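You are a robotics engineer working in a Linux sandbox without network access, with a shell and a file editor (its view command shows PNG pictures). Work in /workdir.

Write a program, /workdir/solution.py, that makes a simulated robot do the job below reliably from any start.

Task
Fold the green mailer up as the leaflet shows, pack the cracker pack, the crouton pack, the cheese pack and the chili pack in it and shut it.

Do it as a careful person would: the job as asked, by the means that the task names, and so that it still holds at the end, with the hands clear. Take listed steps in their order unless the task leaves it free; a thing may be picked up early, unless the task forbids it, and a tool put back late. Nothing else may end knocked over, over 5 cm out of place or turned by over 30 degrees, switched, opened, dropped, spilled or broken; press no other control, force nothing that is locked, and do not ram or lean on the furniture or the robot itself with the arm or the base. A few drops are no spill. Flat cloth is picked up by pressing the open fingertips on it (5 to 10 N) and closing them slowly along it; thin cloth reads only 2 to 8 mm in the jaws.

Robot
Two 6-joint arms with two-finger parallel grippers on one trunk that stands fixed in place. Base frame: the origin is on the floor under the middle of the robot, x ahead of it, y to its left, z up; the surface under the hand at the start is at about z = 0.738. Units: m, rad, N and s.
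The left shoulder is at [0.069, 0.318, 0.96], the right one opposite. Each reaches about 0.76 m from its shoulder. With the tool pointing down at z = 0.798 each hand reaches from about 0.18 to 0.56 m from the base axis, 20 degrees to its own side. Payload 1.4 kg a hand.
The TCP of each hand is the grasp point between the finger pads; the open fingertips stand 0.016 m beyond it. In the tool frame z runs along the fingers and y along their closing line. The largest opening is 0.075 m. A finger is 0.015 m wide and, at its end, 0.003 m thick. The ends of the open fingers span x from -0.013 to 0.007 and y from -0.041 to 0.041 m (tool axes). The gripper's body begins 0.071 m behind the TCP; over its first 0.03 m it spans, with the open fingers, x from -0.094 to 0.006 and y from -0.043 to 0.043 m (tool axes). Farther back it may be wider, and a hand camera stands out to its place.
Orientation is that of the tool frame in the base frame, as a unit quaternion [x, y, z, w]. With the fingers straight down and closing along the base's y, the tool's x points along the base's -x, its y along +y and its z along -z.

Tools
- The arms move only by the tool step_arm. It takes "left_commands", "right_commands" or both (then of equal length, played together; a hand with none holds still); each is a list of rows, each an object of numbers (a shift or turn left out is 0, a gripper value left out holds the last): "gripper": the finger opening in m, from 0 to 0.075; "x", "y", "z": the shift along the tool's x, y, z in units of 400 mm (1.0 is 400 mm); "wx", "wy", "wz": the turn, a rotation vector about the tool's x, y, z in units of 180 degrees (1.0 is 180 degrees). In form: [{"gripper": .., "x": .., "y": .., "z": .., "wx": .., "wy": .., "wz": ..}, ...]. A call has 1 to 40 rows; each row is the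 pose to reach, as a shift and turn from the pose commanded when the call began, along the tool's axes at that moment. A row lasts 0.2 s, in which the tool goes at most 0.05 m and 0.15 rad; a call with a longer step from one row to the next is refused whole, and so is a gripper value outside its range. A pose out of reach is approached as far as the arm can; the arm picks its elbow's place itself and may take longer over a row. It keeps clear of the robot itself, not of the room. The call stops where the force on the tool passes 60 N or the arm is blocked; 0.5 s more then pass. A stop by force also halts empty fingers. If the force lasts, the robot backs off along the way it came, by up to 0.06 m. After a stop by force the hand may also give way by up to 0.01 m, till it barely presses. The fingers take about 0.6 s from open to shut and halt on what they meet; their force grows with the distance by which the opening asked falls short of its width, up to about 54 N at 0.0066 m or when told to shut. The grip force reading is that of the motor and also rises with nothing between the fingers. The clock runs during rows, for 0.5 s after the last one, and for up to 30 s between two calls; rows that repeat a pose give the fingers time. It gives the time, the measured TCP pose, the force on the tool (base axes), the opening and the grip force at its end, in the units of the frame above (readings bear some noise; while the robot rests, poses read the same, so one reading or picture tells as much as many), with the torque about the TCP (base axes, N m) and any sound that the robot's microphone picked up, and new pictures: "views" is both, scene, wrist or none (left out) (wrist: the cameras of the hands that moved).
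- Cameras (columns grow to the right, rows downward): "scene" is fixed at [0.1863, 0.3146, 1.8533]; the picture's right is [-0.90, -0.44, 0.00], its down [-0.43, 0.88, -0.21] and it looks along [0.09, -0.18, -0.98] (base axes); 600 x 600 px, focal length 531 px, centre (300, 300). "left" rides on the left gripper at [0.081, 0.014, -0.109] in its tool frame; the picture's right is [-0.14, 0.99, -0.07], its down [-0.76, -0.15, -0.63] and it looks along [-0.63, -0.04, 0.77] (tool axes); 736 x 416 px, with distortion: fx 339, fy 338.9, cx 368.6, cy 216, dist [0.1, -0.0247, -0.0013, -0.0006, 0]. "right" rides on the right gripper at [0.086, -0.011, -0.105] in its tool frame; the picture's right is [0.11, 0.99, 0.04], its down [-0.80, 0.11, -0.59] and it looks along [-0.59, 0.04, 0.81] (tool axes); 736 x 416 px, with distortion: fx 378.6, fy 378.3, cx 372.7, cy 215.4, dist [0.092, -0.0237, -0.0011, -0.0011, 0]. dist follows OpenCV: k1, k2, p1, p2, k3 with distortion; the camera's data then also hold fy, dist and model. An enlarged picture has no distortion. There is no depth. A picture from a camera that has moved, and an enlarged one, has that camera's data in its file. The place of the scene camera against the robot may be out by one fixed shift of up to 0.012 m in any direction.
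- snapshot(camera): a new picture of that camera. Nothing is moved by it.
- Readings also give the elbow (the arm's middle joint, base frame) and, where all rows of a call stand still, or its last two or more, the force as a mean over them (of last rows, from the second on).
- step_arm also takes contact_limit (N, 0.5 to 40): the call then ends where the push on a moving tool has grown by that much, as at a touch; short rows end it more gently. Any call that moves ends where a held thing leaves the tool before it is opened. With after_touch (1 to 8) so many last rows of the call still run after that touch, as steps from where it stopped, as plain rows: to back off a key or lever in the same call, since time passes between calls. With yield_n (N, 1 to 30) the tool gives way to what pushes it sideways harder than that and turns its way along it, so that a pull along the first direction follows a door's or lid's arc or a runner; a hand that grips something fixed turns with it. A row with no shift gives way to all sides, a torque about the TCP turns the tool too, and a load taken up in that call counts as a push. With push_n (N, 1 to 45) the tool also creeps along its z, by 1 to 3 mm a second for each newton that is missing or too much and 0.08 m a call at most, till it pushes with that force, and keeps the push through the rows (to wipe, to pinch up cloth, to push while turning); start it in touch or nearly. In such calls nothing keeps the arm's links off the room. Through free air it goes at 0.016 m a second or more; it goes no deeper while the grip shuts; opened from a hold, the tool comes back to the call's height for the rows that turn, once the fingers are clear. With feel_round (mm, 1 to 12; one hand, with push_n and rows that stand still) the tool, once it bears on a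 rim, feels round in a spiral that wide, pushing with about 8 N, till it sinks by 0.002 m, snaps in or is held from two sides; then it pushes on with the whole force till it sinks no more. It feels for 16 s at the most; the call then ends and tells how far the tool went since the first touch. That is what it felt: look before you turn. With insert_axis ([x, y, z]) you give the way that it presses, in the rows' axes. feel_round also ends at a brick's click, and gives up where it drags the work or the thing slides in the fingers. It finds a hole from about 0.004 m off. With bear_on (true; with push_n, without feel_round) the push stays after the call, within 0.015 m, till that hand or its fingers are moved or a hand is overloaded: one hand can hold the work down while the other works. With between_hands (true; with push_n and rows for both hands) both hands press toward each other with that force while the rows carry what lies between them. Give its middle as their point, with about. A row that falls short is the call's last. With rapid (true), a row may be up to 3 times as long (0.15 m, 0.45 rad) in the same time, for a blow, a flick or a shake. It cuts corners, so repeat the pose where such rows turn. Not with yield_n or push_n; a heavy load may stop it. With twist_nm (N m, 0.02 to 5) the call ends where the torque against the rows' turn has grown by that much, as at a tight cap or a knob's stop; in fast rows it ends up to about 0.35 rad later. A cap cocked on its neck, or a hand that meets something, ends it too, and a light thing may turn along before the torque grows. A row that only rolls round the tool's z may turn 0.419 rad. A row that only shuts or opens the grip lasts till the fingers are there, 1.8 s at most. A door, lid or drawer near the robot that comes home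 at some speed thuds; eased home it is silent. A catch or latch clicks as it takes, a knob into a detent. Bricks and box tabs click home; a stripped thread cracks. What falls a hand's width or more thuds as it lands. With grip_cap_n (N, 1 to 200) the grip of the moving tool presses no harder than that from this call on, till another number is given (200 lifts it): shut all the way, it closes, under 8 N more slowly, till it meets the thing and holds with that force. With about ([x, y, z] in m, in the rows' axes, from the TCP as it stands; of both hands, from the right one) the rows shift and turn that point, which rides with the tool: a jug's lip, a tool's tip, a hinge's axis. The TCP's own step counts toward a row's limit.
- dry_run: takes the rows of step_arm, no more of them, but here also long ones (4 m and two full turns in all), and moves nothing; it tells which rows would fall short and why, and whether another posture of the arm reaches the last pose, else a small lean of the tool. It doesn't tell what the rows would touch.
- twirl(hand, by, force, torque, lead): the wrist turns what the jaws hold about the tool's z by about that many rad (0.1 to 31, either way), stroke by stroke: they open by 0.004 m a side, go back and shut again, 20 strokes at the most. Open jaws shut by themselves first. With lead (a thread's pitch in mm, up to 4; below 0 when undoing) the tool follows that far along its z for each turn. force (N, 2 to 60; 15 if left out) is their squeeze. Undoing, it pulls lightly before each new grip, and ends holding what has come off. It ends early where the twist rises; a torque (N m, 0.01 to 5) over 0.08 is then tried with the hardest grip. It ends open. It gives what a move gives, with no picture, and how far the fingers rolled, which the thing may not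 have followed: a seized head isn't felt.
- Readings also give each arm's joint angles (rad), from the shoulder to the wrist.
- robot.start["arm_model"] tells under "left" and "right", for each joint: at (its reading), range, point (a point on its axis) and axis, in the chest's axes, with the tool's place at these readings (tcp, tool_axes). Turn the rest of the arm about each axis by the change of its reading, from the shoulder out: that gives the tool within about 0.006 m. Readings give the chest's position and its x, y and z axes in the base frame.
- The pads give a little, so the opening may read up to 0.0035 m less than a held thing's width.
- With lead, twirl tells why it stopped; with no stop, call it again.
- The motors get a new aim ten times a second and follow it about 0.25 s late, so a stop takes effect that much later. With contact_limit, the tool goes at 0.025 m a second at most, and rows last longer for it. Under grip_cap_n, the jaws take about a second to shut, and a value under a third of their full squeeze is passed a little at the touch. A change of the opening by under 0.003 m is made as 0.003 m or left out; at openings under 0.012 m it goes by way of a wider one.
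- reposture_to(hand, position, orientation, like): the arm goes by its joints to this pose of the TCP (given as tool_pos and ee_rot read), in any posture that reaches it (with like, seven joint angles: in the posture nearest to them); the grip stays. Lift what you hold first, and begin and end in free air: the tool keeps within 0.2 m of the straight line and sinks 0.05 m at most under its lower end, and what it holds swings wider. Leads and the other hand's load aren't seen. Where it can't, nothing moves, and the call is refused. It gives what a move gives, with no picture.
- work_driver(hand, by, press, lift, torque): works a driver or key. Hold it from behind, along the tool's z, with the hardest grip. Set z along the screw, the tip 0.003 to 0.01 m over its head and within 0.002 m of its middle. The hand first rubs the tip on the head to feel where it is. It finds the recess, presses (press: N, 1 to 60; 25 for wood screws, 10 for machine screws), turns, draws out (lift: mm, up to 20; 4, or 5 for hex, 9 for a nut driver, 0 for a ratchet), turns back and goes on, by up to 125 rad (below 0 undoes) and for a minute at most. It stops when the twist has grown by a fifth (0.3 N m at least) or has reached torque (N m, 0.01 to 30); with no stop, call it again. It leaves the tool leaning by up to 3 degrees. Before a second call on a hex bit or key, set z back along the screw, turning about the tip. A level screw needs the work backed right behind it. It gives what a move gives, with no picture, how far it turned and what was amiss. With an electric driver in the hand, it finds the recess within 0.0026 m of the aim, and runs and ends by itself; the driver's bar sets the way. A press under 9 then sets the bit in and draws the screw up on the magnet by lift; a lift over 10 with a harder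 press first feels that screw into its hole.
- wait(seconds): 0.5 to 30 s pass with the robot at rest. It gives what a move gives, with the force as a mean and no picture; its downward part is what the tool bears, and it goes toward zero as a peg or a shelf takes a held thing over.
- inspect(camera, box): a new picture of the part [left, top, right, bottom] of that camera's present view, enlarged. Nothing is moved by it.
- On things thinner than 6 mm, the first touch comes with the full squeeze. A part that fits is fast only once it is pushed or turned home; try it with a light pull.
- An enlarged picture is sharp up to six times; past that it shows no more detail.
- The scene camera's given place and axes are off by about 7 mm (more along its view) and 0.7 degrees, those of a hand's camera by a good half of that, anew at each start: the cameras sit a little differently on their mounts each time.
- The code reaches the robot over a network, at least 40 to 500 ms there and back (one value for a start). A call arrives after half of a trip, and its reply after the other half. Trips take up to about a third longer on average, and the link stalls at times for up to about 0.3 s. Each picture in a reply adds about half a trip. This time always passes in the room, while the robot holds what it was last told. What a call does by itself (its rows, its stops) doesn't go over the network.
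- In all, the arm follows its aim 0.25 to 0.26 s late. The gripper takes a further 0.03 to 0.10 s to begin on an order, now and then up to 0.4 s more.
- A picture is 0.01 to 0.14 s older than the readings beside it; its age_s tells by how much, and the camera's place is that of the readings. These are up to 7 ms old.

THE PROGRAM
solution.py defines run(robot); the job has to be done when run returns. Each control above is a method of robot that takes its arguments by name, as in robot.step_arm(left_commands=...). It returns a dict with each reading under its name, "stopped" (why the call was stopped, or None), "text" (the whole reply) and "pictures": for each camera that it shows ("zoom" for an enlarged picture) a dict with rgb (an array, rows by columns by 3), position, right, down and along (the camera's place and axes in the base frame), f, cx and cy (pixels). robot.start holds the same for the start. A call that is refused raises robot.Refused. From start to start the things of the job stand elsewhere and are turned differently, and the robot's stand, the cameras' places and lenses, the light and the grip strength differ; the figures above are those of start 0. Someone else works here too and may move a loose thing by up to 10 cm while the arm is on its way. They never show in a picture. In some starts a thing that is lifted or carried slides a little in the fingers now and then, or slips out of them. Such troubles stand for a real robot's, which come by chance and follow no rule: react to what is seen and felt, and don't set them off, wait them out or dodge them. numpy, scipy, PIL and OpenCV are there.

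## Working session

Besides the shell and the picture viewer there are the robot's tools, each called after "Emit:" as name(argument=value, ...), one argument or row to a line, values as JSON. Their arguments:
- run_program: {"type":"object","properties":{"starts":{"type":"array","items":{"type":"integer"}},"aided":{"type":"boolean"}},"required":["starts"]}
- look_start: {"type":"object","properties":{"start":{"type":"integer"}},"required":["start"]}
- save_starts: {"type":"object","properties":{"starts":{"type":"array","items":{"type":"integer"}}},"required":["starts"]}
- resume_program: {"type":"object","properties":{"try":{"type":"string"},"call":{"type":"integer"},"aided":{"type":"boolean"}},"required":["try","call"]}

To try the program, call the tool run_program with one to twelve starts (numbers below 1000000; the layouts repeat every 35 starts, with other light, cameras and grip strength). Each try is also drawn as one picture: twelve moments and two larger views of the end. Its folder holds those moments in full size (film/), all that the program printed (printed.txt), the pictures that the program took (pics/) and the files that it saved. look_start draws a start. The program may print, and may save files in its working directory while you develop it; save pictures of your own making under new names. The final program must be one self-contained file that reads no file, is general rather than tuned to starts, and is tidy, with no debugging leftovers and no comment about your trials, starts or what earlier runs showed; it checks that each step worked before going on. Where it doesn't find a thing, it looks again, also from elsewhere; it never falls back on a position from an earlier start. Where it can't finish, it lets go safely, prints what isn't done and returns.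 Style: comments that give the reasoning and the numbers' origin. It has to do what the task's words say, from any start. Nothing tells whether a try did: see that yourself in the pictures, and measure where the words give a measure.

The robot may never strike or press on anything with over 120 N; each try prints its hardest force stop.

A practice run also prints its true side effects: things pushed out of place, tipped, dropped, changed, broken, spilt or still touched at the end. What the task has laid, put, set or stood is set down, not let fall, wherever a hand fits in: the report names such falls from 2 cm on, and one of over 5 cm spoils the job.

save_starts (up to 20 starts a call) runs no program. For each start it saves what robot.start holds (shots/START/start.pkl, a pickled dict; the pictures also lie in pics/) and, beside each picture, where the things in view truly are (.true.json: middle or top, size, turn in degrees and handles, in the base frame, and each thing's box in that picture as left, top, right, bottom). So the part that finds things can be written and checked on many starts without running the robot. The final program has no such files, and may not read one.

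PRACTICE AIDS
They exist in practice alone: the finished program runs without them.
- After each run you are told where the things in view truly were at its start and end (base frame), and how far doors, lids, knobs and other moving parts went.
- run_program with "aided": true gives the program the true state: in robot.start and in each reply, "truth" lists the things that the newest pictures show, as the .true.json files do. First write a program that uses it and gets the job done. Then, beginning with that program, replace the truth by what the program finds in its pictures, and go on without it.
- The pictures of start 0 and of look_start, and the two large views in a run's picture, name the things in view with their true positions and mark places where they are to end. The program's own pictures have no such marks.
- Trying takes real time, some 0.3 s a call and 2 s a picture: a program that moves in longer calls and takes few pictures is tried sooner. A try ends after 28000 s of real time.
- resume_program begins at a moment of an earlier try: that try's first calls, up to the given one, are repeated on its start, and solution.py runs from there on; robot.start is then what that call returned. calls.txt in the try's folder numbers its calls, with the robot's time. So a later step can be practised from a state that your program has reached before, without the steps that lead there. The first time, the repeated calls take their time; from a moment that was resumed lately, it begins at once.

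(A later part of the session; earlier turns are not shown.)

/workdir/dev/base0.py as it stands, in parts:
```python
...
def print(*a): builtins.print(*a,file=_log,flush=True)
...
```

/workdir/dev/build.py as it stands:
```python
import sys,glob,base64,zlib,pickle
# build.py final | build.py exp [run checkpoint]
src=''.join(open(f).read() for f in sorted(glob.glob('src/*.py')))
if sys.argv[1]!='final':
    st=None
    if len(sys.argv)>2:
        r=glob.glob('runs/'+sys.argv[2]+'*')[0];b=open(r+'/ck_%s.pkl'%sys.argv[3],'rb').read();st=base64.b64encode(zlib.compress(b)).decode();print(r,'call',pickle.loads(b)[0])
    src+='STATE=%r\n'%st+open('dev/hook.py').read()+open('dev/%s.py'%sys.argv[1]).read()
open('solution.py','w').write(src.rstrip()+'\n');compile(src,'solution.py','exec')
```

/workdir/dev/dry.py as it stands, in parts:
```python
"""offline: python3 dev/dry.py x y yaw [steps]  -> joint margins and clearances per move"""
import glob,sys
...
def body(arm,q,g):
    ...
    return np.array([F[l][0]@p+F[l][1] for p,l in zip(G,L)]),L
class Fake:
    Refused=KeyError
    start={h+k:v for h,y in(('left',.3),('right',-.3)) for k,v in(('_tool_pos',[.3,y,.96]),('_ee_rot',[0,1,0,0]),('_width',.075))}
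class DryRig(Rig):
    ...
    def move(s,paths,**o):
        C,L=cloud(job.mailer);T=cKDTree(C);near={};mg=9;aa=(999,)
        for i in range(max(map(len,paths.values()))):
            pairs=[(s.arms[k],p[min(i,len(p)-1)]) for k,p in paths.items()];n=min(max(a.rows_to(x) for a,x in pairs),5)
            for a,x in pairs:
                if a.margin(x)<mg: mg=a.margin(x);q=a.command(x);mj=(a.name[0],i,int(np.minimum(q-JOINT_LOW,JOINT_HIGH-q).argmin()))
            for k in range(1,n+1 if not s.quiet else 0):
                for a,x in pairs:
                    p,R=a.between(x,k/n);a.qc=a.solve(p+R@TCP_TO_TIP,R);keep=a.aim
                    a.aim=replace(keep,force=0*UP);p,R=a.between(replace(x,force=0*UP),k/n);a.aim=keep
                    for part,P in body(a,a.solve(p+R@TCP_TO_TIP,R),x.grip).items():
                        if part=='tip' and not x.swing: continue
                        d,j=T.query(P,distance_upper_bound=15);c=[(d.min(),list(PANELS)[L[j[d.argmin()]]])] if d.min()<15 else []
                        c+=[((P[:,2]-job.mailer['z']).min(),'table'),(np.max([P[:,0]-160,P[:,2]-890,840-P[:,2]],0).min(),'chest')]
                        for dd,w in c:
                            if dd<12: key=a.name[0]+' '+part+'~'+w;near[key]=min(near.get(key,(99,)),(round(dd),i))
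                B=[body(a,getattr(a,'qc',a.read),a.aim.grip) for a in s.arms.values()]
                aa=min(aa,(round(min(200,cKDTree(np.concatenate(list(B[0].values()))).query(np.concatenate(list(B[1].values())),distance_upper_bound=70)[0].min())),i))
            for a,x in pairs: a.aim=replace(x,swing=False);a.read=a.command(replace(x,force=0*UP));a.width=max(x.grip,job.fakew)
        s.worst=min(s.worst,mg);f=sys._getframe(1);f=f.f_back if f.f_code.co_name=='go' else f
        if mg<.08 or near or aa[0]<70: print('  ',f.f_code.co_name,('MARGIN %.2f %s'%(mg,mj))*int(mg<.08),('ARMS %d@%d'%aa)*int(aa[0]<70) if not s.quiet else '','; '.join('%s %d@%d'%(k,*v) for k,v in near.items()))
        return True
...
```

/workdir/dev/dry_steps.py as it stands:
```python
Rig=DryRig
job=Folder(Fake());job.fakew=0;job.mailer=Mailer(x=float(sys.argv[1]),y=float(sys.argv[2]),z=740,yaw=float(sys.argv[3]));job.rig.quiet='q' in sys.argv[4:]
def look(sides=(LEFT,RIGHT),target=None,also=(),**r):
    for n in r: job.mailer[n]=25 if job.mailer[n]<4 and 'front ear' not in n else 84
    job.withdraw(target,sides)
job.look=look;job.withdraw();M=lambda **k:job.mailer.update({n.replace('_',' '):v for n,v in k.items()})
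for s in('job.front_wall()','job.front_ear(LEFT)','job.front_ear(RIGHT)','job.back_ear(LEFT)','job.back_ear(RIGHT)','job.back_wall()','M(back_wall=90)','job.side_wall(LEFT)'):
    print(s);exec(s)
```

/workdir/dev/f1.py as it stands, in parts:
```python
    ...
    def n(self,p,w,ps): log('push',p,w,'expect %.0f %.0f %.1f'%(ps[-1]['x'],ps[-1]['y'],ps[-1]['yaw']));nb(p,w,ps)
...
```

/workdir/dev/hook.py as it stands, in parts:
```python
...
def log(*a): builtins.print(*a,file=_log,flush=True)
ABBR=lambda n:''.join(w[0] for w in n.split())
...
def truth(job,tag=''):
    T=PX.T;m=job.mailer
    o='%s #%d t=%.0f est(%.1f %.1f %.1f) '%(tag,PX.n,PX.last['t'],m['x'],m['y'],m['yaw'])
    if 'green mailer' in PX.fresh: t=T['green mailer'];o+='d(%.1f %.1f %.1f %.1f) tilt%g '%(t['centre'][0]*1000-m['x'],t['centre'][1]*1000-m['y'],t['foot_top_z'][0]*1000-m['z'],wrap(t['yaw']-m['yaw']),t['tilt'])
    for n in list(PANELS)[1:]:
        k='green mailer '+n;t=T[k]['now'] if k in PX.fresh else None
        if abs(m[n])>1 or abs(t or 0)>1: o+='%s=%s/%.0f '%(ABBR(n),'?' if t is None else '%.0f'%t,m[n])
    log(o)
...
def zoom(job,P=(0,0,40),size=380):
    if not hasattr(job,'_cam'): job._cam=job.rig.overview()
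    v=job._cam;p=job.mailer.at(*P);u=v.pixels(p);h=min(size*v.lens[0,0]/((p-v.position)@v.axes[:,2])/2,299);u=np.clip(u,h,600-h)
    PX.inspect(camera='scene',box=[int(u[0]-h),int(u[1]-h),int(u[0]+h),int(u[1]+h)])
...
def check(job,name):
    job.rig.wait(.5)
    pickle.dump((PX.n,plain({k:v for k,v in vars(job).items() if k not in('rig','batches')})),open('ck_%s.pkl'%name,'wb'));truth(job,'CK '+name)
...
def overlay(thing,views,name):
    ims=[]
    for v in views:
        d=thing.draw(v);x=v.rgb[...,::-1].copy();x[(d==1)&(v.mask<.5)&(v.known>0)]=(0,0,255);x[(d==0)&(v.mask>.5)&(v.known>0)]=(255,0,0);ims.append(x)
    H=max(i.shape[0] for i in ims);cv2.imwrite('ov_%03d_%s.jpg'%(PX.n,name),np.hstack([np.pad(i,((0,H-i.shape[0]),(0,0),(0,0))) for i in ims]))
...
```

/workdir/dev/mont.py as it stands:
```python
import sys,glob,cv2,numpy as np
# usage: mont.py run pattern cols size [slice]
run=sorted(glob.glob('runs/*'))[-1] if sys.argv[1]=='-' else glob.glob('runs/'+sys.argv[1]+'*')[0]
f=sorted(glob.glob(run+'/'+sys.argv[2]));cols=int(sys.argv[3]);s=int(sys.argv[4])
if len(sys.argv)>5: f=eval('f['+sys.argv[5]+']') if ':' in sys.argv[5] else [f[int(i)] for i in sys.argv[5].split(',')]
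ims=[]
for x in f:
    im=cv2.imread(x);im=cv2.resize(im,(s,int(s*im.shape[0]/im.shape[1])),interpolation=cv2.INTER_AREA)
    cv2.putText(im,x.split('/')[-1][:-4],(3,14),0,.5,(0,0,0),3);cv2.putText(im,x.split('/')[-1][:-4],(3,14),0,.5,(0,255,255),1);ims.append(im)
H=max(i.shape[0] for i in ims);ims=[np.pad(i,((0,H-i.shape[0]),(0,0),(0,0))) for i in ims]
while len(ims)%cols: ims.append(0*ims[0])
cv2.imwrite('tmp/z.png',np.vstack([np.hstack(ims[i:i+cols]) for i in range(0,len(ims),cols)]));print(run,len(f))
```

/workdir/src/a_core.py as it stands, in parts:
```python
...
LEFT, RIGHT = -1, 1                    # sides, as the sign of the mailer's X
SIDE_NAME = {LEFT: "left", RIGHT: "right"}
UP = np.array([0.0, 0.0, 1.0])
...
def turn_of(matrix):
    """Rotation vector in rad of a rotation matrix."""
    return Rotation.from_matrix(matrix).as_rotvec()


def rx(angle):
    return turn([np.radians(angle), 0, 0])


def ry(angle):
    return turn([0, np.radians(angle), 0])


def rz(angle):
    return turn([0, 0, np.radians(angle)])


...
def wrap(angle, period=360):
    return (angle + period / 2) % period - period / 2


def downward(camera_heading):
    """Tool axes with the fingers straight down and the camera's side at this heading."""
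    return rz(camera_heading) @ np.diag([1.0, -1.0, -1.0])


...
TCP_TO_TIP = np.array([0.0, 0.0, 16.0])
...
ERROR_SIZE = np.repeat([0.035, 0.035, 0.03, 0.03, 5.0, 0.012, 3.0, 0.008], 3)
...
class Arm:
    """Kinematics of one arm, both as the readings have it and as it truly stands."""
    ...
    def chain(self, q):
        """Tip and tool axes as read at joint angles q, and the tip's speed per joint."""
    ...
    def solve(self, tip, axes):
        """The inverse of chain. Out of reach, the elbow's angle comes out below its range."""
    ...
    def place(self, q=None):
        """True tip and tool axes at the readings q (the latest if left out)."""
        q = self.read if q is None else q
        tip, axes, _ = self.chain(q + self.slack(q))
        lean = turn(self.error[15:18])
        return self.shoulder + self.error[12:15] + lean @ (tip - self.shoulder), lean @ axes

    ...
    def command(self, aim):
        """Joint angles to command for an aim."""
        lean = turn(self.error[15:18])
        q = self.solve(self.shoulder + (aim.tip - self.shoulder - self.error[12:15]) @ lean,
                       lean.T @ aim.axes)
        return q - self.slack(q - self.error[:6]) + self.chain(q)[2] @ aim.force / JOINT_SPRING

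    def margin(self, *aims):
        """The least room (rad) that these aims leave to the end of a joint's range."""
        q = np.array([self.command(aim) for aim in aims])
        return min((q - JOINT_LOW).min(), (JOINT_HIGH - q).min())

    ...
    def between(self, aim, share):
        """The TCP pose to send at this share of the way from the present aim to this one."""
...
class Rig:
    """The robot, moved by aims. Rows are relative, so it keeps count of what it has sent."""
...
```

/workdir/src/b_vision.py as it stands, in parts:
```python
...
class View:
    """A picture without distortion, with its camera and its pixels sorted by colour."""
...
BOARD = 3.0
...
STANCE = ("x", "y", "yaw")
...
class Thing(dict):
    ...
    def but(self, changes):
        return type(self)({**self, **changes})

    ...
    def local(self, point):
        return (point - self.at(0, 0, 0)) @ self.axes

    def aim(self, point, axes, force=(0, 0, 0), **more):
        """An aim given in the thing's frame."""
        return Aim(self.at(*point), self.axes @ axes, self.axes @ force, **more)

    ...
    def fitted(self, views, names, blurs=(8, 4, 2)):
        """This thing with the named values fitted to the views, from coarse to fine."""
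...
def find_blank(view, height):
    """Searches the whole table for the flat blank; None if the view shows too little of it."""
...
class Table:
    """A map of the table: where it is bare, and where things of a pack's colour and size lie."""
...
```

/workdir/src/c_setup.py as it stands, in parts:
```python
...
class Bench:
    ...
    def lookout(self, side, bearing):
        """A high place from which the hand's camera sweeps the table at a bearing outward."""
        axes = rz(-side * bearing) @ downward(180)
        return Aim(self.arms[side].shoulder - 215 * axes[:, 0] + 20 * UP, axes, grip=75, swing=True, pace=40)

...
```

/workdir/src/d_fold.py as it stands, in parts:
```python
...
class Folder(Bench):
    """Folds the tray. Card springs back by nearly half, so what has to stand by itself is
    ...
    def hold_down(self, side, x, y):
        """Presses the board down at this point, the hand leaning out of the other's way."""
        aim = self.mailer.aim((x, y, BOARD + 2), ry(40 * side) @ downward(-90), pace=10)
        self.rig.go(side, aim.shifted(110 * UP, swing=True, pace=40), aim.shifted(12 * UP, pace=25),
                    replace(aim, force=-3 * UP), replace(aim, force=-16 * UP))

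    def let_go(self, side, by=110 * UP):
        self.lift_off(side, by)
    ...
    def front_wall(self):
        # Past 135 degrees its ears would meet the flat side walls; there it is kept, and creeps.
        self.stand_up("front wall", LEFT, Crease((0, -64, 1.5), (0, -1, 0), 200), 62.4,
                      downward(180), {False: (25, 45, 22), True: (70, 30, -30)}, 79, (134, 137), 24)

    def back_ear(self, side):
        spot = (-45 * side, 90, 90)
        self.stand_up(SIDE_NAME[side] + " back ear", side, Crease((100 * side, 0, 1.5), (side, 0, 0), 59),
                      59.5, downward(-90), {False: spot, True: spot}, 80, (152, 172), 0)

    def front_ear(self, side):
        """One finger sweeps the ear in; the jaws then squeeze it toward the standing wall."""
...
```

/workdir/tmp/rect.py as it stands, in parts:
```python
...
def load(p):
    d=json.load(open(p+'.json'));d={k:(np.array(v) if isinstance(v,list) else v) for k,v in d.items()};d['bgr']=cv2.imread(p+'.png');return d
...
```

```bash
cd /workdir && cat > dev/g1.py <<'E'
def main(job):
    dice=np.random.default_rng(0);out=[];m=job.mailer
    while len(out)<90:
        P={}
        d=rz(dice.uniform(-60,60))@ry(dice.uniform(-20,20))@np.array([1.,0,0])
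        for s in(LEFT,RIGHT):
            R=ry(s*dice.uniform(-5,40))@rx(dice.uniform(-5,35))@downward(-90+s*dice.choice([0,0,45,90,90]))
            P[s]=[m.aim(np.array([0,0,110.])+s*d*g,R,grip=0) for g in np.linspace(156,0,40)]
        if min(job.arms[s].margin(*P[s]) for s in P)<.05: continue
        C={};Q={}
        for s in P:
            a=job.arms[s];start,frame=a.sent;Q[s]=[a.command(x) for x in P[s]]
            C[a.name+'_commands']=[dict(zip(("x","y","z","wx","wy","wz","gripper"),map(float,(*(t-R@TCP_TO_TIP-start)@frame/400,*turn_of(frame.T@R)/np.pi,0)))) for t,R,_ in map(a.chain,Q[s])]
        try: r=PX.dry_run(**C)
        except PX.Refused: continue
        out.append((Q,r['text']))
    pickle.dump(out,open('dry.pkl','wb'))
E
python3 dev/build.py g1 018 laid
```

```text
runs/018_start8 call 127
```

Emit:
resume_program(
  try="018_start8",
  call=127,
  aided=true,
)

```text
start 8: the program ran to its end; ended at 262 s after 90 calls; force stops 0; side effects: none; picture: runs/019_start8/film.png
truly, at the start (base frame, m): green mailer middle [0.374, 0.178, 0.75], turned -50.0 degrees; cracker pack middle [0.361, -0.101, 0.757], turned 89.0 degrees; green mailer inside top [0.377, 0.18, 0.751], turned -50.0 degrees; crouton pack middle [0.461, 0.555, 0.757], turned -126.0 degrees; cheese pack middle [0.566, 0.522, 0.757], turned -176.0 degrees; chili pack middle [0.421, -0.282, 0.757], turned 89.0 degrees; green mailer left outer wall middle [0.287, 0.281, 0.75], turned to 0.0 degrees (shut 90.0, open 0.0); green mailer left wall top middle [0.265, 0.308, 0.75], turned to 0.0 degrees (shut 90.0, open 0.0); green mailer left front ear middle [0.219, 0.216, 0.75], turned to -0.0 degrees (shut 90.0, open 0.0); green mailer left inner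 wall middle [0.243, 0.334, 0.75], turned to 0.0 degrees (shut 90.0, open 0.0); green mailer left back ear middle [0.363, 0.337, 0.75], turned to 0.0 degrees (shut 90.0, open 0.0); green mailer front wall middle [0.301, 0.116, 0.75], turned to 0.0 degrees (shut 90.0, open 0.0); green mailer right front ear middle [0.384, 0.019, 0.75], turned to -0.0 degrees (shut 90.0, open 0.0); green mailer back wall middle [0.447, 0.239, 0.75], turned to -0.0 degrees (shut 90.0, open 0.0); green mailer left lid wing middle [0.446, 0.389, 0.75], turned to 0.0 degrees (shut 90.0, open 0.0); green mailer right outer wall middle [0.461, 0.074, 0.75], turned to 0.0 degrees (shut 90.0, open 0.0)
truly, at the end (base frame, m): green mailer middle [0.365, 0.003, 0.75], turned -86.0 degrees; cracker pack middle [0.42, -0.402, 0.757], turned -13.0 degrees; green mailer inside top [0.369, 0.003, 0.751], turned -86.0 degrees; crouton pack middle [0.461, 0.555, 0.757], turned -126.0 degrees; cheese pack middle [0.566, 0.522, 0.757], turned -176.0 degrees; chili pack middle [0.494, -0.327, 0.757], turned 176.0 degrees; green mailer right front ear middle [0.28, -0.132, 0.75], turned to 0.0 degrees (shut 90.0, open 0.0); green mailer left front ear middle [0.263, 0.125, 0.75], turned to 0.0 degrees (shut 90.0, open 0.0); green mailer left wall top middle [0.354, 0.172, 0.75], turned to -0.0 degrees (shut 90.0, open 0.0); green mailer left inner wall middle [0.352, 0.206, 0.75], turned to -0.0 degrees (shut 90.0, open 0.0); green mailer left outer wall middle [0.356, 0.137, 0.75], turned to 0.0 degrees (shut 90.0, open 0.0); green mailer right wall top middle [0.377, -0.167, 0.75], turned to -0.0 degrees (shut 90.0, open 0.0); green mailer right outer wall middle [0.374, -0.132, 0.75], turned to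 0.0 degrees (shut 90.0, open 0.0); green mailer right inner wall middle [0.379, -0.201, 0.75], turned to 0.0 degrees (shut 90.0, open 0.0); green mailer front wall middle [0.27, -0.004, 0.75], turned to -0.0 degrees (shut 90.0, open 0.0); green mailer left back ear middle [0.451, 0.137, 0.75], turned to 0.0 degrees (shut 90.0, open 0.0)
truly, parts that move: green mailer left outer wall turns from 90 (shut) to 0 (open) degrees: 0 at the start, 0 to 0 on the way, 0 at the end; green mailer left wall top turns from 90 (shut) to 0 (open) degrees: 0 at the start, 0 to 0 on the way, -0 at the end; green mailer left front ear turns from 90 (shut) to 0 (open) degrees: -0 at the start, -0 to -0 on the way, 0 at the end; green mailer left inner wall turns from 90 (shut) to 0 (open) degrees: 0 at the start, 0 to 0 on the way, -0 at the end; green mailer left back ear turns from 90 (shut) to 0 (open) degrees: 0 at the start, 0 to 0 on the way, 0 at the end; green mailer front wall turns from 90 (shut) to 0 (open) degrees: 0 at the start, 0 to 0 on the way, -0 at the end; green mailer right front ear turns from 90 (shut) to 0 (open) degrees: -0 at the start, -0 to -0 on the way, 0 at the end; green mailer back wall turns from 90 (shut) to 0 (open) degrees: -0 at the start, -0 to -0 on the way, -0 at the end
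```

```bash
cd /workdir && cat runs/019*/log.txt; python3 - <<'E'
import pickle
o=pickle.load(open('runs/019_start8/dry.pkl','rb'))
for i in (0,1): print(o[i][1][:500]);print('--')
E
```

```text
real 23 cpu 4
every row is in reach
--
every row is in reach
--
```

```bash
cd /workdir && python3 - <<'E'
import pickle,collections
o=pickle.load(open('runs/019_start8/dry.pkl','rb'))
c=collections.Counter(x[1][:300] for x in o)
for k,v in c.most_common(4): print(v,k)
print(len(c))
E
```

```text
69 every row is in reach
2 left hand would fall short: row 35 (row 35: the arm would meet the other arm; short by 0.004 m and 0.0 rad; another posture of the arm reaches the last pose)
2 left hand would fall short: row 24 (row 24: the arm would meet the other arm; short by 0.004 m and 0.0 rad; another posture of the arm reaches the last pose)
2 left hand would fall short: row 32 (row 32: the arm would meet the other arm; short by 0.004 m and 0.0 rad; another posture of the arm reaches the last pose)
18
```

```bash
cd /workdir && cat > tmp/t5.py <<'E'
import pickle,re,sys
s=open('dev/dry.py').read();exec(s[:s.index('class Fake')])
o=pickle.load(open('runs/019_start8/dry.pkl','rb'));A={s:Arm(s) for s in(-1,1)};free={}
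for Q,t in o:
    m=re.search(r'row (\d+): the arm would meet',t);k=int(m.group(1))-1 if m else 39
    def D(k):
        B=[body(A[s],Q[s][k],0) for s in(-1,1)];d={}
        for a in B[0]:
            for b in B[1]:
                key='-'.join(sorted((a,b)));d[key]=min(d.get(key,999),round(cKDTree(B[0][a]).query(B[1][b])[0].min()))
        return d
    for key,v in D(k-1).items(): free[key]=min(free.get(key,999),v)
    if m: d=D(k);print(k,[(a,v) for a,v in sorted(d.items(),key=lambda x:x[1]) if 'wrist' in a or 'arm' in a or a=='cam-cam'][:4], 'other' if t.count('row')>3 and 'meet' not in t else '')
print(free)
E
python3 tmp/t5.py
```

```text
38 [('finger-wrist', 2), ('rail-wrist', 3), ('wrist-wrist', 7), ('cam-wrist', 41)] 
34 [('rail-wrist', 8), ('finger-wrist', 14), ('wrist-wrist', 18), ('cam-wrist', 31)] 
23 [('wrist-wrist', 18), ('rail-wrist', 21), ('finger-wrist', 23), ('arm-wrist', 28)] 
0 [('rail-wrist', 186), ('wrist-wrist', 194), ('finger-wrist', 199), ('arm-wrist', 211)] 
31 [('rail-wrist', 3), ('finger-wrist', 5), ('wrist-wrist', 11), ('arm-wrist', 59)] 
19 [('wrist-wrist', 12), ('rail-wrist', 21), ('finger-wrist', 30), ('cam-wrist', 93)] 
34 [('rail-wrist', 4), ('finger-wrist', 6), ('wrist-wrist', 17), ('arm-wrist', 35)] 
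13 [('wrist-wrist', 17), ('rail-wrist', 22), ('arm-wrist', 28), ('finger-wrist', 43)] 
34 [('finger-wrist', 2), ('rail-wrist', 4), ('wrist-wrist', 10), ('arm-wrist', 38)] 
31 [('finger-wrist', 4), ('wrist-wrist', 5), ('rail-wrist', 7), ('cam-wrist', 41)] 
30 [('rail-wrist', 6), ('wrist-wrist', 8), ('finger-wrist', 13), ('cam-wrist', 60)] 
0 [('cam-wrist', 179), ('rail-wrist', 229), ('wrist-wrist', 242), ('arm-wrist', 248)] 
28 [('wrist-wrist', 13), ('arm-wrist', 17), ('rail-wrist', 42), ('finger-wrist', 62)] 
28 [('wrist-wrist', 9), ('rail-wrist', 11), ('finger-wrist', 18), ('cam-wrist', 57)] 
32 [('rail-wrist', 7), ('finger-wrist', 8), ('wrist-wrist', 12), ('cam-wrist', 60)] 
36 [('rail-wrist', 2), ('finger-wrist', 3), ('wrist-wrist', 7), ('cam-wrist', 18)] 
23 [('wrist-wrist', 10), ('rail-wrist', 50), ('finger-wrist', 78), ('arm-wrist', 87)] 
26 [('finger-wrist', 4), ('rail-wrist', 4), ('wrist-wrist', 11), ('arm-wrist', 46)] 
35 [('finger-wrist', 3), ('rail-wrist', 3), ('wrist-wrist', 6), ('cam-wrist', 48)] 
33 [('finger-wrist', 2), ('rail-wrist', 4), ('wrist-wrist', 15), ('arm-wrist', 34)] 
35 [('rail-wrist', 5), ('finger-wrist', 8), ('wrist-wrist', 16), ('arm-wrist', 30)] 
{'tip-tip': 0, 'finger-tip': 0, 'rail-tip': 43, 'cam-tip': 74, 'tip-wrist': 60, 'arm-tip': 165, 'finger-finger': 0, 'finger-rail': 0, 'cam-finger': 1, 'finger-wrist': 0, 'arm-finger': 85, 'rail-rail': 1, 'cam-rail': 1, 'rail-wrist': 0, 'arm-rail': 61, 'cam-cam': 2, 'cam-wrist': 1, 'arm-cam': 62, 'wrist-wrist': 0, 'arm-wrist': 1, 'arm-arm': 2}
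```

```bash
cd /workdir && python3 - <<'E'
s=open('dev/dry.py').read()
s=s.replace("a.aim=replace(keep,force=0*UP);p,R=a.between(replace(x,force=0*UP),k/n);a.aim=keep\n","a.aim=replace(keep,force=0*UP);p,R=a.between(replace(x,force=0*UP),k/n);a.aim=keep;a.qa=a.solve(p+R@TCP_TO_TIP,R)\n")
i=s.index("                B=[body(a,getattr(a,'qc'");j=s.index("            for a,x in pairs: a.aim=replace")
s=s[:i]+"""                for w,off in(('qc',15),('qa',0)):
                    B=[np.concatenate([P for n_,P in body(a,getattr(a,w,a.read),a.aim.grip).items() if w=='qa' or n_ in('wrist','arm')]) for a in s.arms.values()]
                    aa=min(aa,(round(min(200,cKDTree(B[0]).query(B[1],distance_upper_bound=70)[0].min()))-off,i,w))
"""+s[j:]
s=s.replace("aa[0]<70: print(","aa[0]<30: say(").replace("('ARMS %d@%d'%aa)*int(aa[0]<70)","('ARMS %d@%d %s'%aa)*int(aa[0]<30)")
s=s.replace("class Fake:","def say(*a,last=[0]):\n    if a!=last[0]: print(*a)\n    last[0]=a\nclass Fake:")
open('dev/dry.py','w').write(s)
E
python3 dev/dry.py 367 2 -87 | head -8
```

```text
job.front_wall()
   prise  ARMS 10@11 qc 
   lift_off  ARMS 10@0 qc 
job.front_ear(LEFT)
   front_ear   l finger~left front ear 1@2; l finger~front wall 4@7
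job.front_ear(RIGHT)
   front_ear   r finger~right front ear 1@2; r finger~front wall 4@7
job.back_ear(LEFT)
```

```bash
cd /workdir && python3 - <<'E'
s=open('src/d_fold.py').read()
s=s.replace('''        """Presses the board down at this point, the hand leaning out of the other's way."""
        aim = self.mailer.aim((x, y, BOARD + 2), ry(40 * side) @ downward(-90), pace=10)
''','''        """Presses the board down at this point, the hand leaning out of the other's way."""
        # It stands steeper where it has to clear a standing back ear.
        steep = self.mailer[SIDE_NAME[side] + " back ear"] > 30
        axes = ry(20 * side) @ downward(90 * side - 90) if steep else ry(40 * side) @ downward(-90)
        aim = self.mailer.aim((x, y, BOARD + 2), axes, pace=10)
''')
s=s.replace("downward(180), {False: (25, 45, 22)","ry(-12) @ downward(180), {False: (25, 45, 22)").replace("spot = (-45 * side, 90, 90)","spot = (-55 * side, 90, 90)")
open('src/d_fold.py','w').write(s)
E
python3 dev/dry.py 367 2 -87
```

```text
job.front_wall()
   fold_over   l finger~front wall 11@4
job.front_ear(LEFT)
   front_ear   l finger~left front ear 1@2; l finger~front wall 4@7
job.front_ear(RIGHT)
   front_ear   r finger~right front ear 1@2; r finger~front wall 4@7
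job.back_ear(LEFT)
job.back_ear(RIGHT)
   fold_over  ARMS 14@15 qa 
   fold_over  ARMS 14@0 qa 
   fold_over  ARMS 18@0 qa 
job.back_wall()
   back_wall MARGIN 0.08 ('r', 0, 3)  
   back_wall   r finger~right back ear 4@0
   back_wall   r finger~right back ear 6@0
   back_wall  ARMS 29@2 qa r finger~right front ear 5@5
   lift_off  ARMS 21@2 qa 
M(back_wall=90)
job.side_wall(LEFT)
   side_wall   l finger~left inner wall 1@2; l finger~left front ear 6@5
   side_wall   l finger~left front ear 6@0
   side_wall   l finger~left front ear 0@1
   side_wall   l finger~left front ear 1@0
```

```bash
cd /workdir && cat >> dev/hook.py <<'E'
def trace(job,zooms=(),size=330,P=(0,0,30)):
    """log truth after every move; zoom after moves made by the named functions"""
    mv=Rig.move
    def m(self,paths,**o):
        f=sys._getframe(1);f=f.f_back if f.f_code.co_name=='go' else f
        r=mv(self,paths,**o);name=f.f_code.co_name
        if name not in('withdraw','calibrate','sweep'):
            s=list(paths)[0];a=job.arms[s];p=a.place()[0];M=job.mailer;T=PX.T
            o='  #%d %s:%d %s tip%s off%s w%.0f '%(PX.n,name,f.f_lineno-f.f_code.co_firstlineno,a.name[0],M.local(p).round().astype(int),((p-a.aim.tip)@M.axes).round().astype(int),a.width)
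            if 'green mailer' in PX.fresh: t=T['green mailer'];d=M.local(np.array(t['centre'])*1000);o+='d(%.0f %.0f %.0f)%s '%(d[0],d[1],wrap(t['yaw']-M['yaw']),' TILT%d'%t['tilt'] if t['tilt'] else '')
            o+=' '.join('%s=%.0f'%(ABBR(n[13:]),T[n]['now']) for n in sorted(PX.fresh) if abs(T[n].get('now',0))>1)
            log(o.replace('[ ','[').replace('[ ','[').replace('   ',' ').replace('  ',' '))
            if name in zooms: zoom(job,P,size)
        return r
    Rig.move=m
    lk=Folder.look
    def look(self,*a,**k):
        t=time.process_time();v=lk(self,*a,**k);truth(self,'LOOK %.1fs'%(time.process_time()-t));overlay(self.mailer,v,'look');return v
    Folder.look=look
E
cat > dev/g2.py <<'E'
def main(job):
    trace(job)
    job.front_wall();check(job,'fw')
    job.front_ear(LEFT);job.front_ear(RIGHT);check(job,'fe')
    job.back_ear(LEFT);job.back_ear(RIGHT);check(job,'be')
E
python3 dev/build.py g2 018 laid
```

```text
runs/018_start8 call 127
```

Emit:
resume_program(
  try="018_start8",
  call=127,
  aided=true,
)

```text
start 8: the program ran to its end; ended at 328 s after 48 calls; force stops 0; side effects: none; picture: runs/020_start8/film.png
truly, at the start (base frame, m): green mailer middle [0.374, 0.178, 0.75], turned -50.0 degrees; cracker pack middle [0.361, -0.101, 0.757], turned 89.0 degrees; green mailer inside top [0.377, 0.18, 0.751], turned -50.0 degrees; crouton pack middle [0.461, 0.555, 0.757], turned -126.0 degrees; cheese pack middle [0.566, 0.522, 0.757], turned -176.0 degrees; chili pack middle [0.421, -0.282, 0.757], turned 89.0 degrees; green mailer left outer wall middle [0.287, 0.281, 0.75], turned to 0.0 degrees (shut 90.0, open 0.0); green mailer left wall top middle [0.265, 0.308, 0.75], turned to 0.0 degrees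 (shut 90.0, open 0.0); green mailer left front ear middle [0.219, 0.216, 0.75], turned to -0.0 degrees (shut 90.0, open 0.0); green mailer left inner wall middle [0.243, 0.334, 0.75], turned to 0.0 degrees (shut 90.0, open 0.0); green mailer left back ear middle [0.363, 0.337, 0.75], turned to 0.0 degrees (shut 90.0, open 0.0); green mailer front wall middle [0.301, 0.116, 0.75], turned to 0.0 degrees (shut 90.0, open 0.0); green mailer right front ear middle [0.384, 0.019, 0.75], turned to -0.0 degrees (shut 90.0, open 0.0); green mailer back wall middle [0.447, 0.239, 0.75], turned to -0.0 degrees (shut 90.0, open 0.0); green mailer left lid wing middle [0.446, 0.389, 0.75], turned to 0.0 degrees (shut 90.0, open 0.0); green mailer right outer wall middle [0.461, 0.074, 0.75], turned to 0.0 degrees (shut 90.0, open 0.0)
truly, at the end (base frame, m): green mailer middle [0.365, 0.008, 0.75], turned -86.0 degrees; cracker pack middle [0.42, -0.402, 0.757], turned -13.0 degrees; green mailer inside top [0.369, 0.008, 0.751], turned -86.0 degrees; crouton pack middle [0.461, 0.555, 0.757], turned -126.0 degrees; cheese pack middle [0.566, 0.522, 0.757], turned -176.0 degrees; chili pack middle [0.494, -0.327, 0.757], turned 176.0 degrees; green mailer left front ear middle [0.263, 0.13, 0.75], turned to 0.0 degrees (shut 90.0, open 0.0); green mailer right front ear middle [0.28, -0.127, 0.75], turned to 0.0 degrees (shut 90.0, open 0.0); green mailer left wall top middle [0.354, 0.177, 0.75], turned to -0.0 degrees (shut 90.0, open 0.0); green mailer left inner wall middle [0.352, 0.211, 0.75], turned to -0.0 degrees (shut 90.0, open 0.0); green mailer left outer wall middle [0.356, 0.142, 0.75], turned to 0.0 degrees (shut 90.0, open 0.0); green mailer right wall top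 middle [0.376, -0.162, 0.75], turned to -0.0 degrees (shut 90.0, open 0.0); green mailer right inner wall middle [0.379, -0.196, 0.75], turned to 0.0 degrees (shut 90.0, open 0.0); green mailer right outer wall middle [0.374, -0.127, 0.75], turned to 0.0 degrees (shut 90.0, open 0.0); green mailer front wall middle [0.27, 0.001, 0.75], turned to 0.0 degrees (shut 90.0, open 0.0); green mailer left back ear middle [0.451, 0.142, 0.75], turned to 0.0 degrees (shut 90.0, open 0.0)
truly, parts that move: green mailer left outer wall turns from 90 (shut) to 0 (open) degrees: 0 at the start, 0 to 0 on the way, 0 at the end; green mailer left wall top turns from 90 (shut) to 0 (open) degrees: 0 at the start, 0 to 0 on the way, -0 at the end; green mailer left front ear turns from 90 (shut) to 0 (open) degrees: -0 at the start, -0 to -0 on the way, 0 at the end; green mailer left inner wall turns from 90 (shut) to 0 (open) degrees: 0 at the start, 0 to 0 on the way, -0 at the end; green mailer left back ear turns from 90 (shut) to 0 (open) degrees: 0 at the start, 0 to 0 on the way, 0 at the end; green mailer front wall turns from 90 (shut) to 0 (open) degrees: 0 at the start, 0 to 0 on the way, 0 at the end; green mailer right front ear turns from 90 (shut) to 0 (open) degrees: -0 at the start, -0 to -0 on the way, 0 at the end; green mailer back wall turns from 90 (shut) to 0 (open) degrees: -0 at the start, -0 to -0 on the way, -0 at the end
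```

```bash
cd /workdir && cut -c1-150 runs/020*/log.txt | head -24; tail -3 runs/020*/log.txt;  python3 dev/mont.py - 'ov*' 2 600 0:2
```

```text
 #128 hold_down:6 r tip[30 43 0] off[5 -2 -5] w0 d(-5 -0 1) 
   > 129 left hand out of reach, approached as far as the arm can: row 9 (row 9: the arm would meet the robot's body; short by 0.01 m and 0
 #129 prise:12 l tip[23 -144 43] off[0 0 0] w0 d(-5 -0 1) 
 #130 lift_off:4 l tip[21 -183 78] off[-1 1 -5] w0 d(-5 -0 1) 
LOOK 0.3s #133 t=261 est(366.5 5.5 -87.1) d(-0.5 1.5 -3.1 1.1) tilt0 
   > 134 left hand out of reach, approached as far as the arm can: row 9 (row 9: the arm would meet the robot's body; short by 0.013 m and 
 #134 prise:12 l tip[23 -143 45] off[0 0 0] w0 d(-1 -0 1) 
 #135 lift_off:4 l tip[22 -184 80] off[-2 -1 -5] w0 d(-1 -0 1) 
LOOK 0.2s #138 t=269 est(366.9 6.4 -87.1) d(-0.9 0.6 -3.1 1.1) tilt0 fw=0/3 
   > 139 left hand out of reach, approached as far as the arm can: row 9 (row 9: the arm would meet the robot's body; short by 0.013 m and 
 #139 prise:12 l tip[24 -142 44] off[0 0 0] w0 d(-1 -1 1) 
 #140 lift_off:4 l tip[20 -182 81] off[-4 0 -4] w0 d(-1 -1 1) 
LOOK 0.2s #143 t=276 est(365.9 5.1 -87.3) d(0.1 1.9 -3.1 1.3) tilt0 
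   > 144 left hand out of reach, approached as far as the arm can: row 9 (row 9: the arm would meet the robot's body; short by 0.014 m and 
 #144 prise:12 l tip[25 -143 47] off[0 0 0] w0 d(-2 0 1) 
 #145 lift_off:4 l tip[21 -183 82] off[-4 0 -5] w0 d(-2 0 1) 
LOOK 0.2s #148 t=284 est(365.9 4.5 -87.1) d(0.1 2.5 -3.1 1.1) tilt0 
   > 149 left hand out of reach, approached as far as the arm can: row 9 (row 9: the arm would meet the robot's body; short by 0.016 m and 
 #149 prise:12 l tip[22 -144 49] off[0 0 0] w0 d(-2 0 1) 
 #150 lift_off:4 l tip[20 -182 84] off[-2 2 -5] w0 d(-2 0 1) 
LOOK 0.2s #153 t=291 est(367.0 6.0 -87.0) d(-1.0 1.0 -3.1 1.0) tilt0 
   > 154 left hand out of reach, approached as far as the arm can: row 9 (row 9: the arm would meet the robot's body; short by 0.009 m and 
 #154 prise:12 l tip[23 -142 41] off[0 0 0] w0 d(-1 -1 1) 
 #155 lift_off:4 l tip[21 -183 77] off[-2 -2 -5] w0 d(-1 -1 1) 
<run_path>.Trouble: the front wall won't stand up

real 109 cpu 3
runs/020_start8 2
```

View /workdir/tmp/z.png

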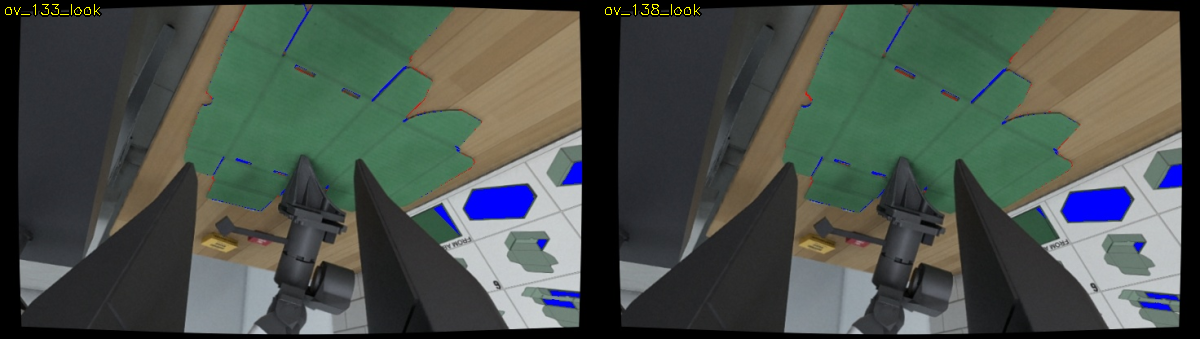

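```bash
cd /workdir && cat > dev/g1.py <<'E'
def main(job):
    dice=np.random.default_rng(0);out=[];m=job.mailer.but(dict(x=0,y=0,yaw=-90));a=job.arms[LEFT]
    job.rig.move({LEFT:[m.aim((-50,380,120),downward(-135),swing=True)],RIGHT:[job.lookout(RIGHT,45)]})
    fixed=[(X,z,lo,0,180) for X in(20,-60,-130) for z in(-5,30,60,100) for lo in(0,12,25,38)]
    while len(out)<260:
        X,z,lo,lf,h=fixed.pop() if fixed else (dice.uniform(-130,60),dice.uniform(-5,110),dice.uniform(-20,45),dice.uniform(-25,45),dice.choice([180,180,270,270,150,210,240,300,330]))
        R=ry(-lo)@rx(lf)@downward(h)
        P=[m.aim((X,g,z),R,grip=0) for g in np.r_[400,np.linspace(340,150,39)]]
        P=P[:next((i for i,p in enumerate(P) if a.margin(p)<.02),40)]
        if len(P)<20: continue
        start,frame=a.sent;Q=[a.command(x) for x in P]
        C=[dict(zip(("x","y","z","wx","wy","wz","gripper"),map(float,(*(t-R@TCP_TO_TIP-start)@frame/400,*turn_of(frame.T@R)/np.pi,0)))) for t,R,_ in map(a.chain,Q)]
        try: r=PX.dry_run(left_commands=C)
        except PX.Refused: continue
        out.append((Q,r['text'],(X,z,lo,lf,h)))
    pickle.dump(out,open('dry.pkl','wb'))
E
python3 dev/build.py g1 018 laid; python3 - <<'E'
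import json,glob
for s in range(20):
    T={}
    for f in glob.glob('/workdir/shots/%d/pics/*.true.json'%s):
        d=json.load(open(f));d=d.get('things',d) if isinstance(d,dict) else d
        for x in d: T[x['name']]=x
    print(s,T['green mailer']['centre'][:2],T['green mailer']['yaw'],[(k,v.get('centre'),v.get('size')) for k,v in T.items() if 'leaf' in k],end=' | ')
E
```

```text
runs/018_start8 call 127
0 [0.286, 0.143] -90.0 [] | 1 [0.351, 0.107] -67.0 [] | 2 [0.499, 0.114] 137.0 [] | 3 [0.469, 0.107] -72.0 [] | 4 [0.41, 0.116] -57.0 [] | 5 [0.409, -0.003] -145.0 [] | 6 [0.36, 0.224] -65.0 [] | 7 [0.343, 0.227] -67.0 [] | 8 [0.374, 0.178] -50.0 [] | 9 [0.392, 0.146] -101.0 [] | 10 [0.348, -0.015] -67.0 [] | 11 [0.366, 0.016] -122.0 [] | 12 [0.404, 0.084] -120.0 [] | 13 [0.461, 0.229] -83.0 [] | 14 [0.285, 0.151] -93.0 [] | 15 [0.415, 0.097] -128.0 [] | 16 [0.312, 0.136] -101.0 [] | 17 [0.529, 0.104] 45.0 [] | 18 [0.3, 0.134] -110.0 [] | 19 [0.423, 0.088] -97.0 [] | 
```

Emit:
resume_program(
  try="018_start8",
  call=127,
)

```text
start 8: the program ran to its end; ended at 287 s after 261 calls; force stops 0; side effects: none; picture: runs/021_start8/film.png
truly, at the start (base frame, m): green mailer middle [0.374, 0.178, 0.75], turned -50.0 degrees; cracker pack middle [0.361, -0.101, 0.757], turned 89.0 degrees; green mailer inside top [0.377, 0.18, 0.751], turned -50.0 degrees; crouton pack middle [0.461, 0.555, 0.757], turned -126.0 degrees; cheese pack middle [0.566, 0.522, 0.757], turned -176.0 degrees; chili pack middle [0.421, -0.282, 0.757], turned 89.0 degrees; green mailer left outer wall middle [0.287, 0.281, 0.75], turned to 0.0 degrees (shut 90.0, open 0.0); green mailer left wall top middle [0.265, 0.308, 0.75], turned to 0.0 degrees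 (shut 90.0, open 0.0); green mailer left front ear middle [0.219, 0.216, 0.75], turned to -0.0 degrees (shut 90.0, open 0.0); green mailer left inner wall middle [0.243, 0.334, 0.75], turned to 0.0 degrees (shut 90.0, open 0.0); green mailer left back ear middle [0.363, 0.337, 0.75], turned to 0.0 degrees (shut 90.0, open 0.0); green mailer front wall middle [0.301, 0.116, 0.75], turned to 0.0 degrees (shut 90.0, open 0.0); green mailer right front ear middle [0.384, 0.019, 0.75], turned to -0.0 degrees (shut 90.0, open 0.0); green mailer back wall middle [0.447, 0.239, 0.75], turned to -0.0 degrees (shut 90.0, open 0.0); green mailer left lid wing middle [0.446, 0.389, 0.75], turned to 0.0 degrees (shut 90.0, open 0.0); green mailer right outer wall middle [0.461, 0.074, 0.75], turned to 0.0 degrees (shut 90.0, open 0.0)
truly, at the end (base frame, m): green mailer middle [0.365, 0.003, 0.75], turned -86.0 degrees; cracker pack middle [0.42, -0.402, 0.757], turned -13.0 degrees; green mailer inside top [0.369, 0.003, 0.751], turned -86.0 degrees; crouton pack middle [0.461, 0.555, 0.757], turned -126.0 degrees; cheese pack middle [0.566, 0.522, 0.757], turned -176.0 degrees; chili pack middle [0.494, -0.327, 0.757], turned 176.0 degrees; green mailer left outer wall middle [0.356, 0.137, 0.75], turned to 0.0 degrees (shut 90.0, open 0.0); green mailer back wall middle [0.461, 0.009, 0.75], turned to -0.0 degrees (shut 90.0, open 0.0); green mailer left back ear middle [0.451, 0.137, 0.75], turned to 0.0 degrees (shut 90.0, open 0.0); green mailer left wall top middle [0.354, 0.172, 0.75], turned to -0.0 degrees (shut 90.0, open 0.0); green mailer front wall middle [0.27, -0.004, 0.75], turned to -0.0 degrees (shut 90.0, open 0.0); green mailer left front ear middle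 [0.263, 0.125, 0.75], turned to 0.0 degrees (shut 90.0, open 0.0); green mailer left inner wall middle [0.352, 0.206, 0.75], turned to -0.0 degrees (shut 90.0, open 0.0); green mailer lid middle [0.554, 0.016, 0.75], turned to 0.0 degrees (shut 90.0, open 0.0); green mailer right outer wall middle [0.374, -0.132, 0.75], turned to 0.0 degrees (shut 90.0, open 0.0); green mailer left lid wing middle [0.548, 0.131, 0.75], turned to 0.0 degrees (shut 90.0, open 0.0)
truly, parts that move: green mailer left outer wall turns from 90 (shut) to 0 (open) degrees: 0 at the start, 0 to 0 on the way, 0 at the end; green mailer left wall top turns from 90 (shut) to 0 (open) degrees: 0 at the start, 0 to 0 on the way, -0 at the end; green mailer left front ear turns from 90 (shut) to 0 (open) degrees: -0 at the start, -0 to -0 on the way, 0 at the end; green mailer left inner wall turns from 90 (shut) to 0 (open) degrees: 0 at the start, 0 to 0 on the way, -0 at the end; green mailer left back ear turns from 90 (shut) to 0 (open) degrees: 0 at the start, 0 to 0 on the way, 0 at the end; green mailer front wall turns from 90 (shut) to 0 (open) degrees: 0 at the start, 0 to 0 on the way, -0 at the end; green mailer right front ear turns from 90 (shut) to 0 (open) degrees: -0 at the start, -0 to -0 on the way, 0 at the end; green mailer back wall turns from 90 (shut) to 0 (open) degrees: -0 at the start, -0 to -0 on the way, -0 at the end
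```

```bash
cd /workdir && cat > tmp/t5.py <<'E'
import pickle,re,sys
s=open('dev/dry.py').read();exec(s[:s.index('class Fake')])
o=pickle.load(open('runs/021_start8/dry.pkl','rb'));A=Arm(-1);free={};hit=[]
for n,(Q,t,par) in enumerate(o):
    m=re.search(r'row (\d+): the arm would meet the rob',t);k=int(m.group(1))-1 if m else len(Q)
    D=lambda k:{a:round(np.linalg.norm(np.maximum([P[:,0]-160,P[:,2]-890,840-P[:,2]],0),axis=0).min()) for a,P in body(A,Q[k],0).items() if a!='tip'}
    if k:
        for key,v in D(k-1).items(): free.setdefault(key,[]).append(v)
    if n<40 and par[4]==180 and par[3]==0: print(par[:3],round(A.chain(Q[k-1])[0][0]),end='; ')
    if m and k: hit.append(list(D(k).values()))
print({k:np.percentile(v,[0,5,20]) for k,v in free.items()});hit=np.array(hit);print(len(hit));print(hit[::6].T)
E
python3 tmp/t5.py
```

```text
(-130, 100, 38) 170; (-130, 100, 25) 170; (-130, 100, 12) 165; (-130, 100, 0) 166; (-130, 60, 38) 185; (-130, 60, 25) 180; (-130, 60, 12) 180; (-130, 60, 0) 175; (-130, 30, 38) 200; (-130, 30, 25) 200; (-130, 30, 12) 194; (-130, 30, 0) 185; (-130, -5, 38) 200; (-130, -5, 25) 199; (-130, -5, 12) 199; (-130, -5, 0) 199; (-60, 100, 38) 167; (-60, 100, 25) 167; (-60, 100, 12) 167; (-60, 100, 0) 167; (-60, 60, 38) 182; (-60, 60, 25) 181; (-60, 60, 12) 176; (-60, 60, 0) 176; (-60, 30, 38) 201; (-60, 30, 25) 196; (-60, 30, 12) 191; (-60, 30, 0) 186; (-60, -5, 38) 201; (-60, -5, 25) 201; (-60, -5, 12) 200; (-60, -5, 0) 200; (20, 100, 38) 169; (20, 100, 25) 169; (20, 100, 12) 169; (20, 100, 0) 169; (20, 60, 38) 183; (20, 60, 25) 178; (20, 60, 12) 178; (20, 60, 0) 178; {'finger': array([0., 0., 0.]), 'rail': array([0., 0., 0.]), 'cam': array([0., 0., 0.]), 'wrist': array([ 0.,  1., 14.]), 'arm': array([ 42.,  73., 100.])}
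247
[[  0   0  17   0  15  18   0   2   0   0   0   9  97  18   0   0   0  11   0   3   0  47  13  88   0   2  95   0   0   6  94  17  30   0   0   0 100   0   0  13   2   0]
 [ 25   5   0  46   0   0   0   0   0  18  29   0  77   0  15  31   0   9   6  36   0  25   0  75   0  10  75   7  13  44  72  16   3   0   0   0  81  39   0   0  31   0]
 [  0   5  32  43  15  14   0   1  21   8  21   0   6   9  39  30  49  27  11  38   0   0  16   0  57  58   8  18  34  69   8  20  41   0  27   0   5  46   4  16  62  31]
 [ 50  26  12  65  13  13  18   2  15  47  60  34  41   0  45  51  20  50  32  64  23  52   8 101  17  32  74  32  37  67  55  56   0  20   7  21  48  57  10  15  49   0]
 [168 155  82 193 106  98 129 128 123 148 187 144  66  93 170 179 143 105 154 167 143 120  92 126 133 145 114 163 162 188  95 119  87 144 121 148  67 185 122 119 169 130]]
```

```bash
cd /workdir && cat > tmp/t5.py <<'E'
import pickle,re,sys
s=open('dev/dry.py').read();exec(s[:s.index('class Fake')])
o=pickle.load(open('runs/021_start8/dry.pkl','rb'));A=Arm(-1);G=np.r_[400,np.linspace(340,150,39)]
for n,(Q,t,par) in enumerate(o[:48]):
    m=re.search(r'row (\d+): the arm would meet the rob',t);k=int(m.group(1))-1 if m else len(Q)
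    if par[0]==20 and par[2]==12: print(par[:3],A.chain(Q[k-1])[0],G[k-1],A.chain(Q[k-1])[1][:,2]*100)
d=pickle.load(open('runs/018_start8/ck_laid.pkl','rb'))[1]
for s in(-1,1): print(np.round(d['arms'][s][2]['error']/ERROR_SIZE*10))
E
python3 tmp/t5.py; grep -m2 -A2 "^129\|^2 \|^2:" runs/020*/calls.txt | cut -c1-400; head -c 600 runs/020*/calls.txt
```

```text
(20, 100, 12) [169. -16. 853.] 170.0 [ -4. -20. -98.]
(20, 60, 12) [178. -17. 813.] 180.0 [ -4. -21. -98.]
(20, 30, 12) [187. -18. 782.] 190.0 [ -4. -21. -98.]
(20, -5, 12) [197. -18. 747.] 200.0 [ -4. -21. -98.]
[ -4.   1.   3.  -9.  -4.  12.   0.   8.  -2.   9.  11.   3.  -2.   1.   3.   2. -20.  -2. -34.  -7.  29.  -6.   2.   4.]
[ -4.  -1.  -0.   6.  -5.  13.  -0.   8.  -3.  11.   6.   7.   2.  -1.  -3.  -1. -12.  -1.  -5. -10.   8.  -7.  -5.   7.]
2 3.6 s reposture_to
3 4.5 s reposture_to
4 4.6 s snapshot
--
129 256.2 s step_arm
130 257.9 s step_arm
131 260.2 s step_arm
1 2.8 s step_arm
2 3.6 s reposture_to
3 4.5 s reposture_to
4 4.6 s snapshot
5 6.5 s step_arm
6 9.2 s step_arm
7 9.4 s snapshot
8 11.6 s step_arm
9 11.7 s snapshot
10 13.9 s step_arm
11 14.1 s snapshot
12 19.8 s step_arm
13 19.8 s snapshot
14 21.9 s step_arm
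15 22.0 s snapshot
16 23.9 s step_arm
17 24.0 s snapshot
18 26.1 s step_arm
19 26.2 s snapshot
20 28.5 s step_arm
21 28.6 s snapshot
22 33.9 s step_arm
23 40.0 s step_arm
24 40.1 s snapshot
25 42.2 s step_arm
26 42.3 s snapshot
27 44.6 s step_arm
28 44.7 s snapshot
29 50.0 s step_arm
30 50.1 s snapshot
31 52.8 s step_arm
32 52.9 s snapshot
```

```bash
cd /workdir; cat tmp/t4.py
```

```text
import glob,time
exec(''.join(open(f).read() for f in sorted(glob.glob('src/*.py'))))
class T: pass
rng=np.random.default_rng(0)
for name,x,y,yaw,ty,edge in((0,286,143,-90,2,170),(2,499,114,137,0,240),(3,469,107,-72,16,350),(5,409,-3,-145,-30,190),(6,360,224,-65,16,250),(8,374,178,-50,-4,205),(17,529,104,45,-5,335),(10,348,-15,-67,-1,165),(13,461,229,-83,0,295),(15,415,97,-128,-15,240)):
    t=T();t.yaw=ty;t.ahead=rz(ty)[:,0];t.edge=edge;t.leaflet=edge+500
    b=Bench.__new__(Bench);b.table=t;b.mailer=m=Mailer(x=x,y=y,z=740,yaw=yaw);g=b.workplace();t0=time.time();n=[]
    for i in range(20):
        p=plan_pushes(m,g,t)
        if not p: break
        n.append(len(p));pt,w,ps=p[0];c=ps[-1].at(*pt);m=ps[-1].but(dict(yaw=ps[-1]['yaw']+rng.normal()*np.linalg.norm(c-ps[0].at(*pt))*.03));d=c-m.at(*pt)+rng.normal(size=3)*2;m['x']+=d[0];m['y']+=d[1]
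    print(name,'goal',g['x'],g['y'],g['yaw'],n,'end %.0f %.1f'%(distance(m,g),wrap(m['yaw']-g['yaw'])),'%.1fs'%(time.time()-t0))
```

```bash
cd /workdir && cat > tmp/t6.py <<'E'
import glob,pickle
exec(''.join(open(f).read() for f in sorted(glob.glob('src/*.py'))))
for s in range(20):
    st=pickle.load(open('shots/%d/start.pkl'%s,'rb'))
    v=View(st['pictures']['scene']);b=find_blank(v,738)
    if not b: print(s,None);continue
    t=Table([v],b.fitted([v],STANCE));print(s,t.yaw,round(t.edge),round(t.leaflet),end=' | ')
E
python3 tmp/t6.py; grep -h "table yaw" runs/01[5-7]*/log.txt | cut -c1-60; python3 dev/mont.py 017 'film/0[5-6]*' 2 560
```

```text
0 2 185 678 | 1 15 307 745 | 2 0 245 755 | 3 -31 356 556 | 4 -3 191 685 | 5 -28 209 686 | 6 9 268 773 | 7 13 244 718 | 8 -3 202 724 | 9 2 206 691 | 10 -26 185 482 | 11 -14 199 705 | 12 -5 258 796 | 13 -1 291 828 | 14 5 248 679 | 15 -13 247 775 | 16 0 175 670 | 17 -6 348 864 | 18 1 187 665 | 19 -2 272 782 | table yaw -3 edge 162 leaflet 661 goal 320 0 -90 packs [arra
runs/017_start10 2
```

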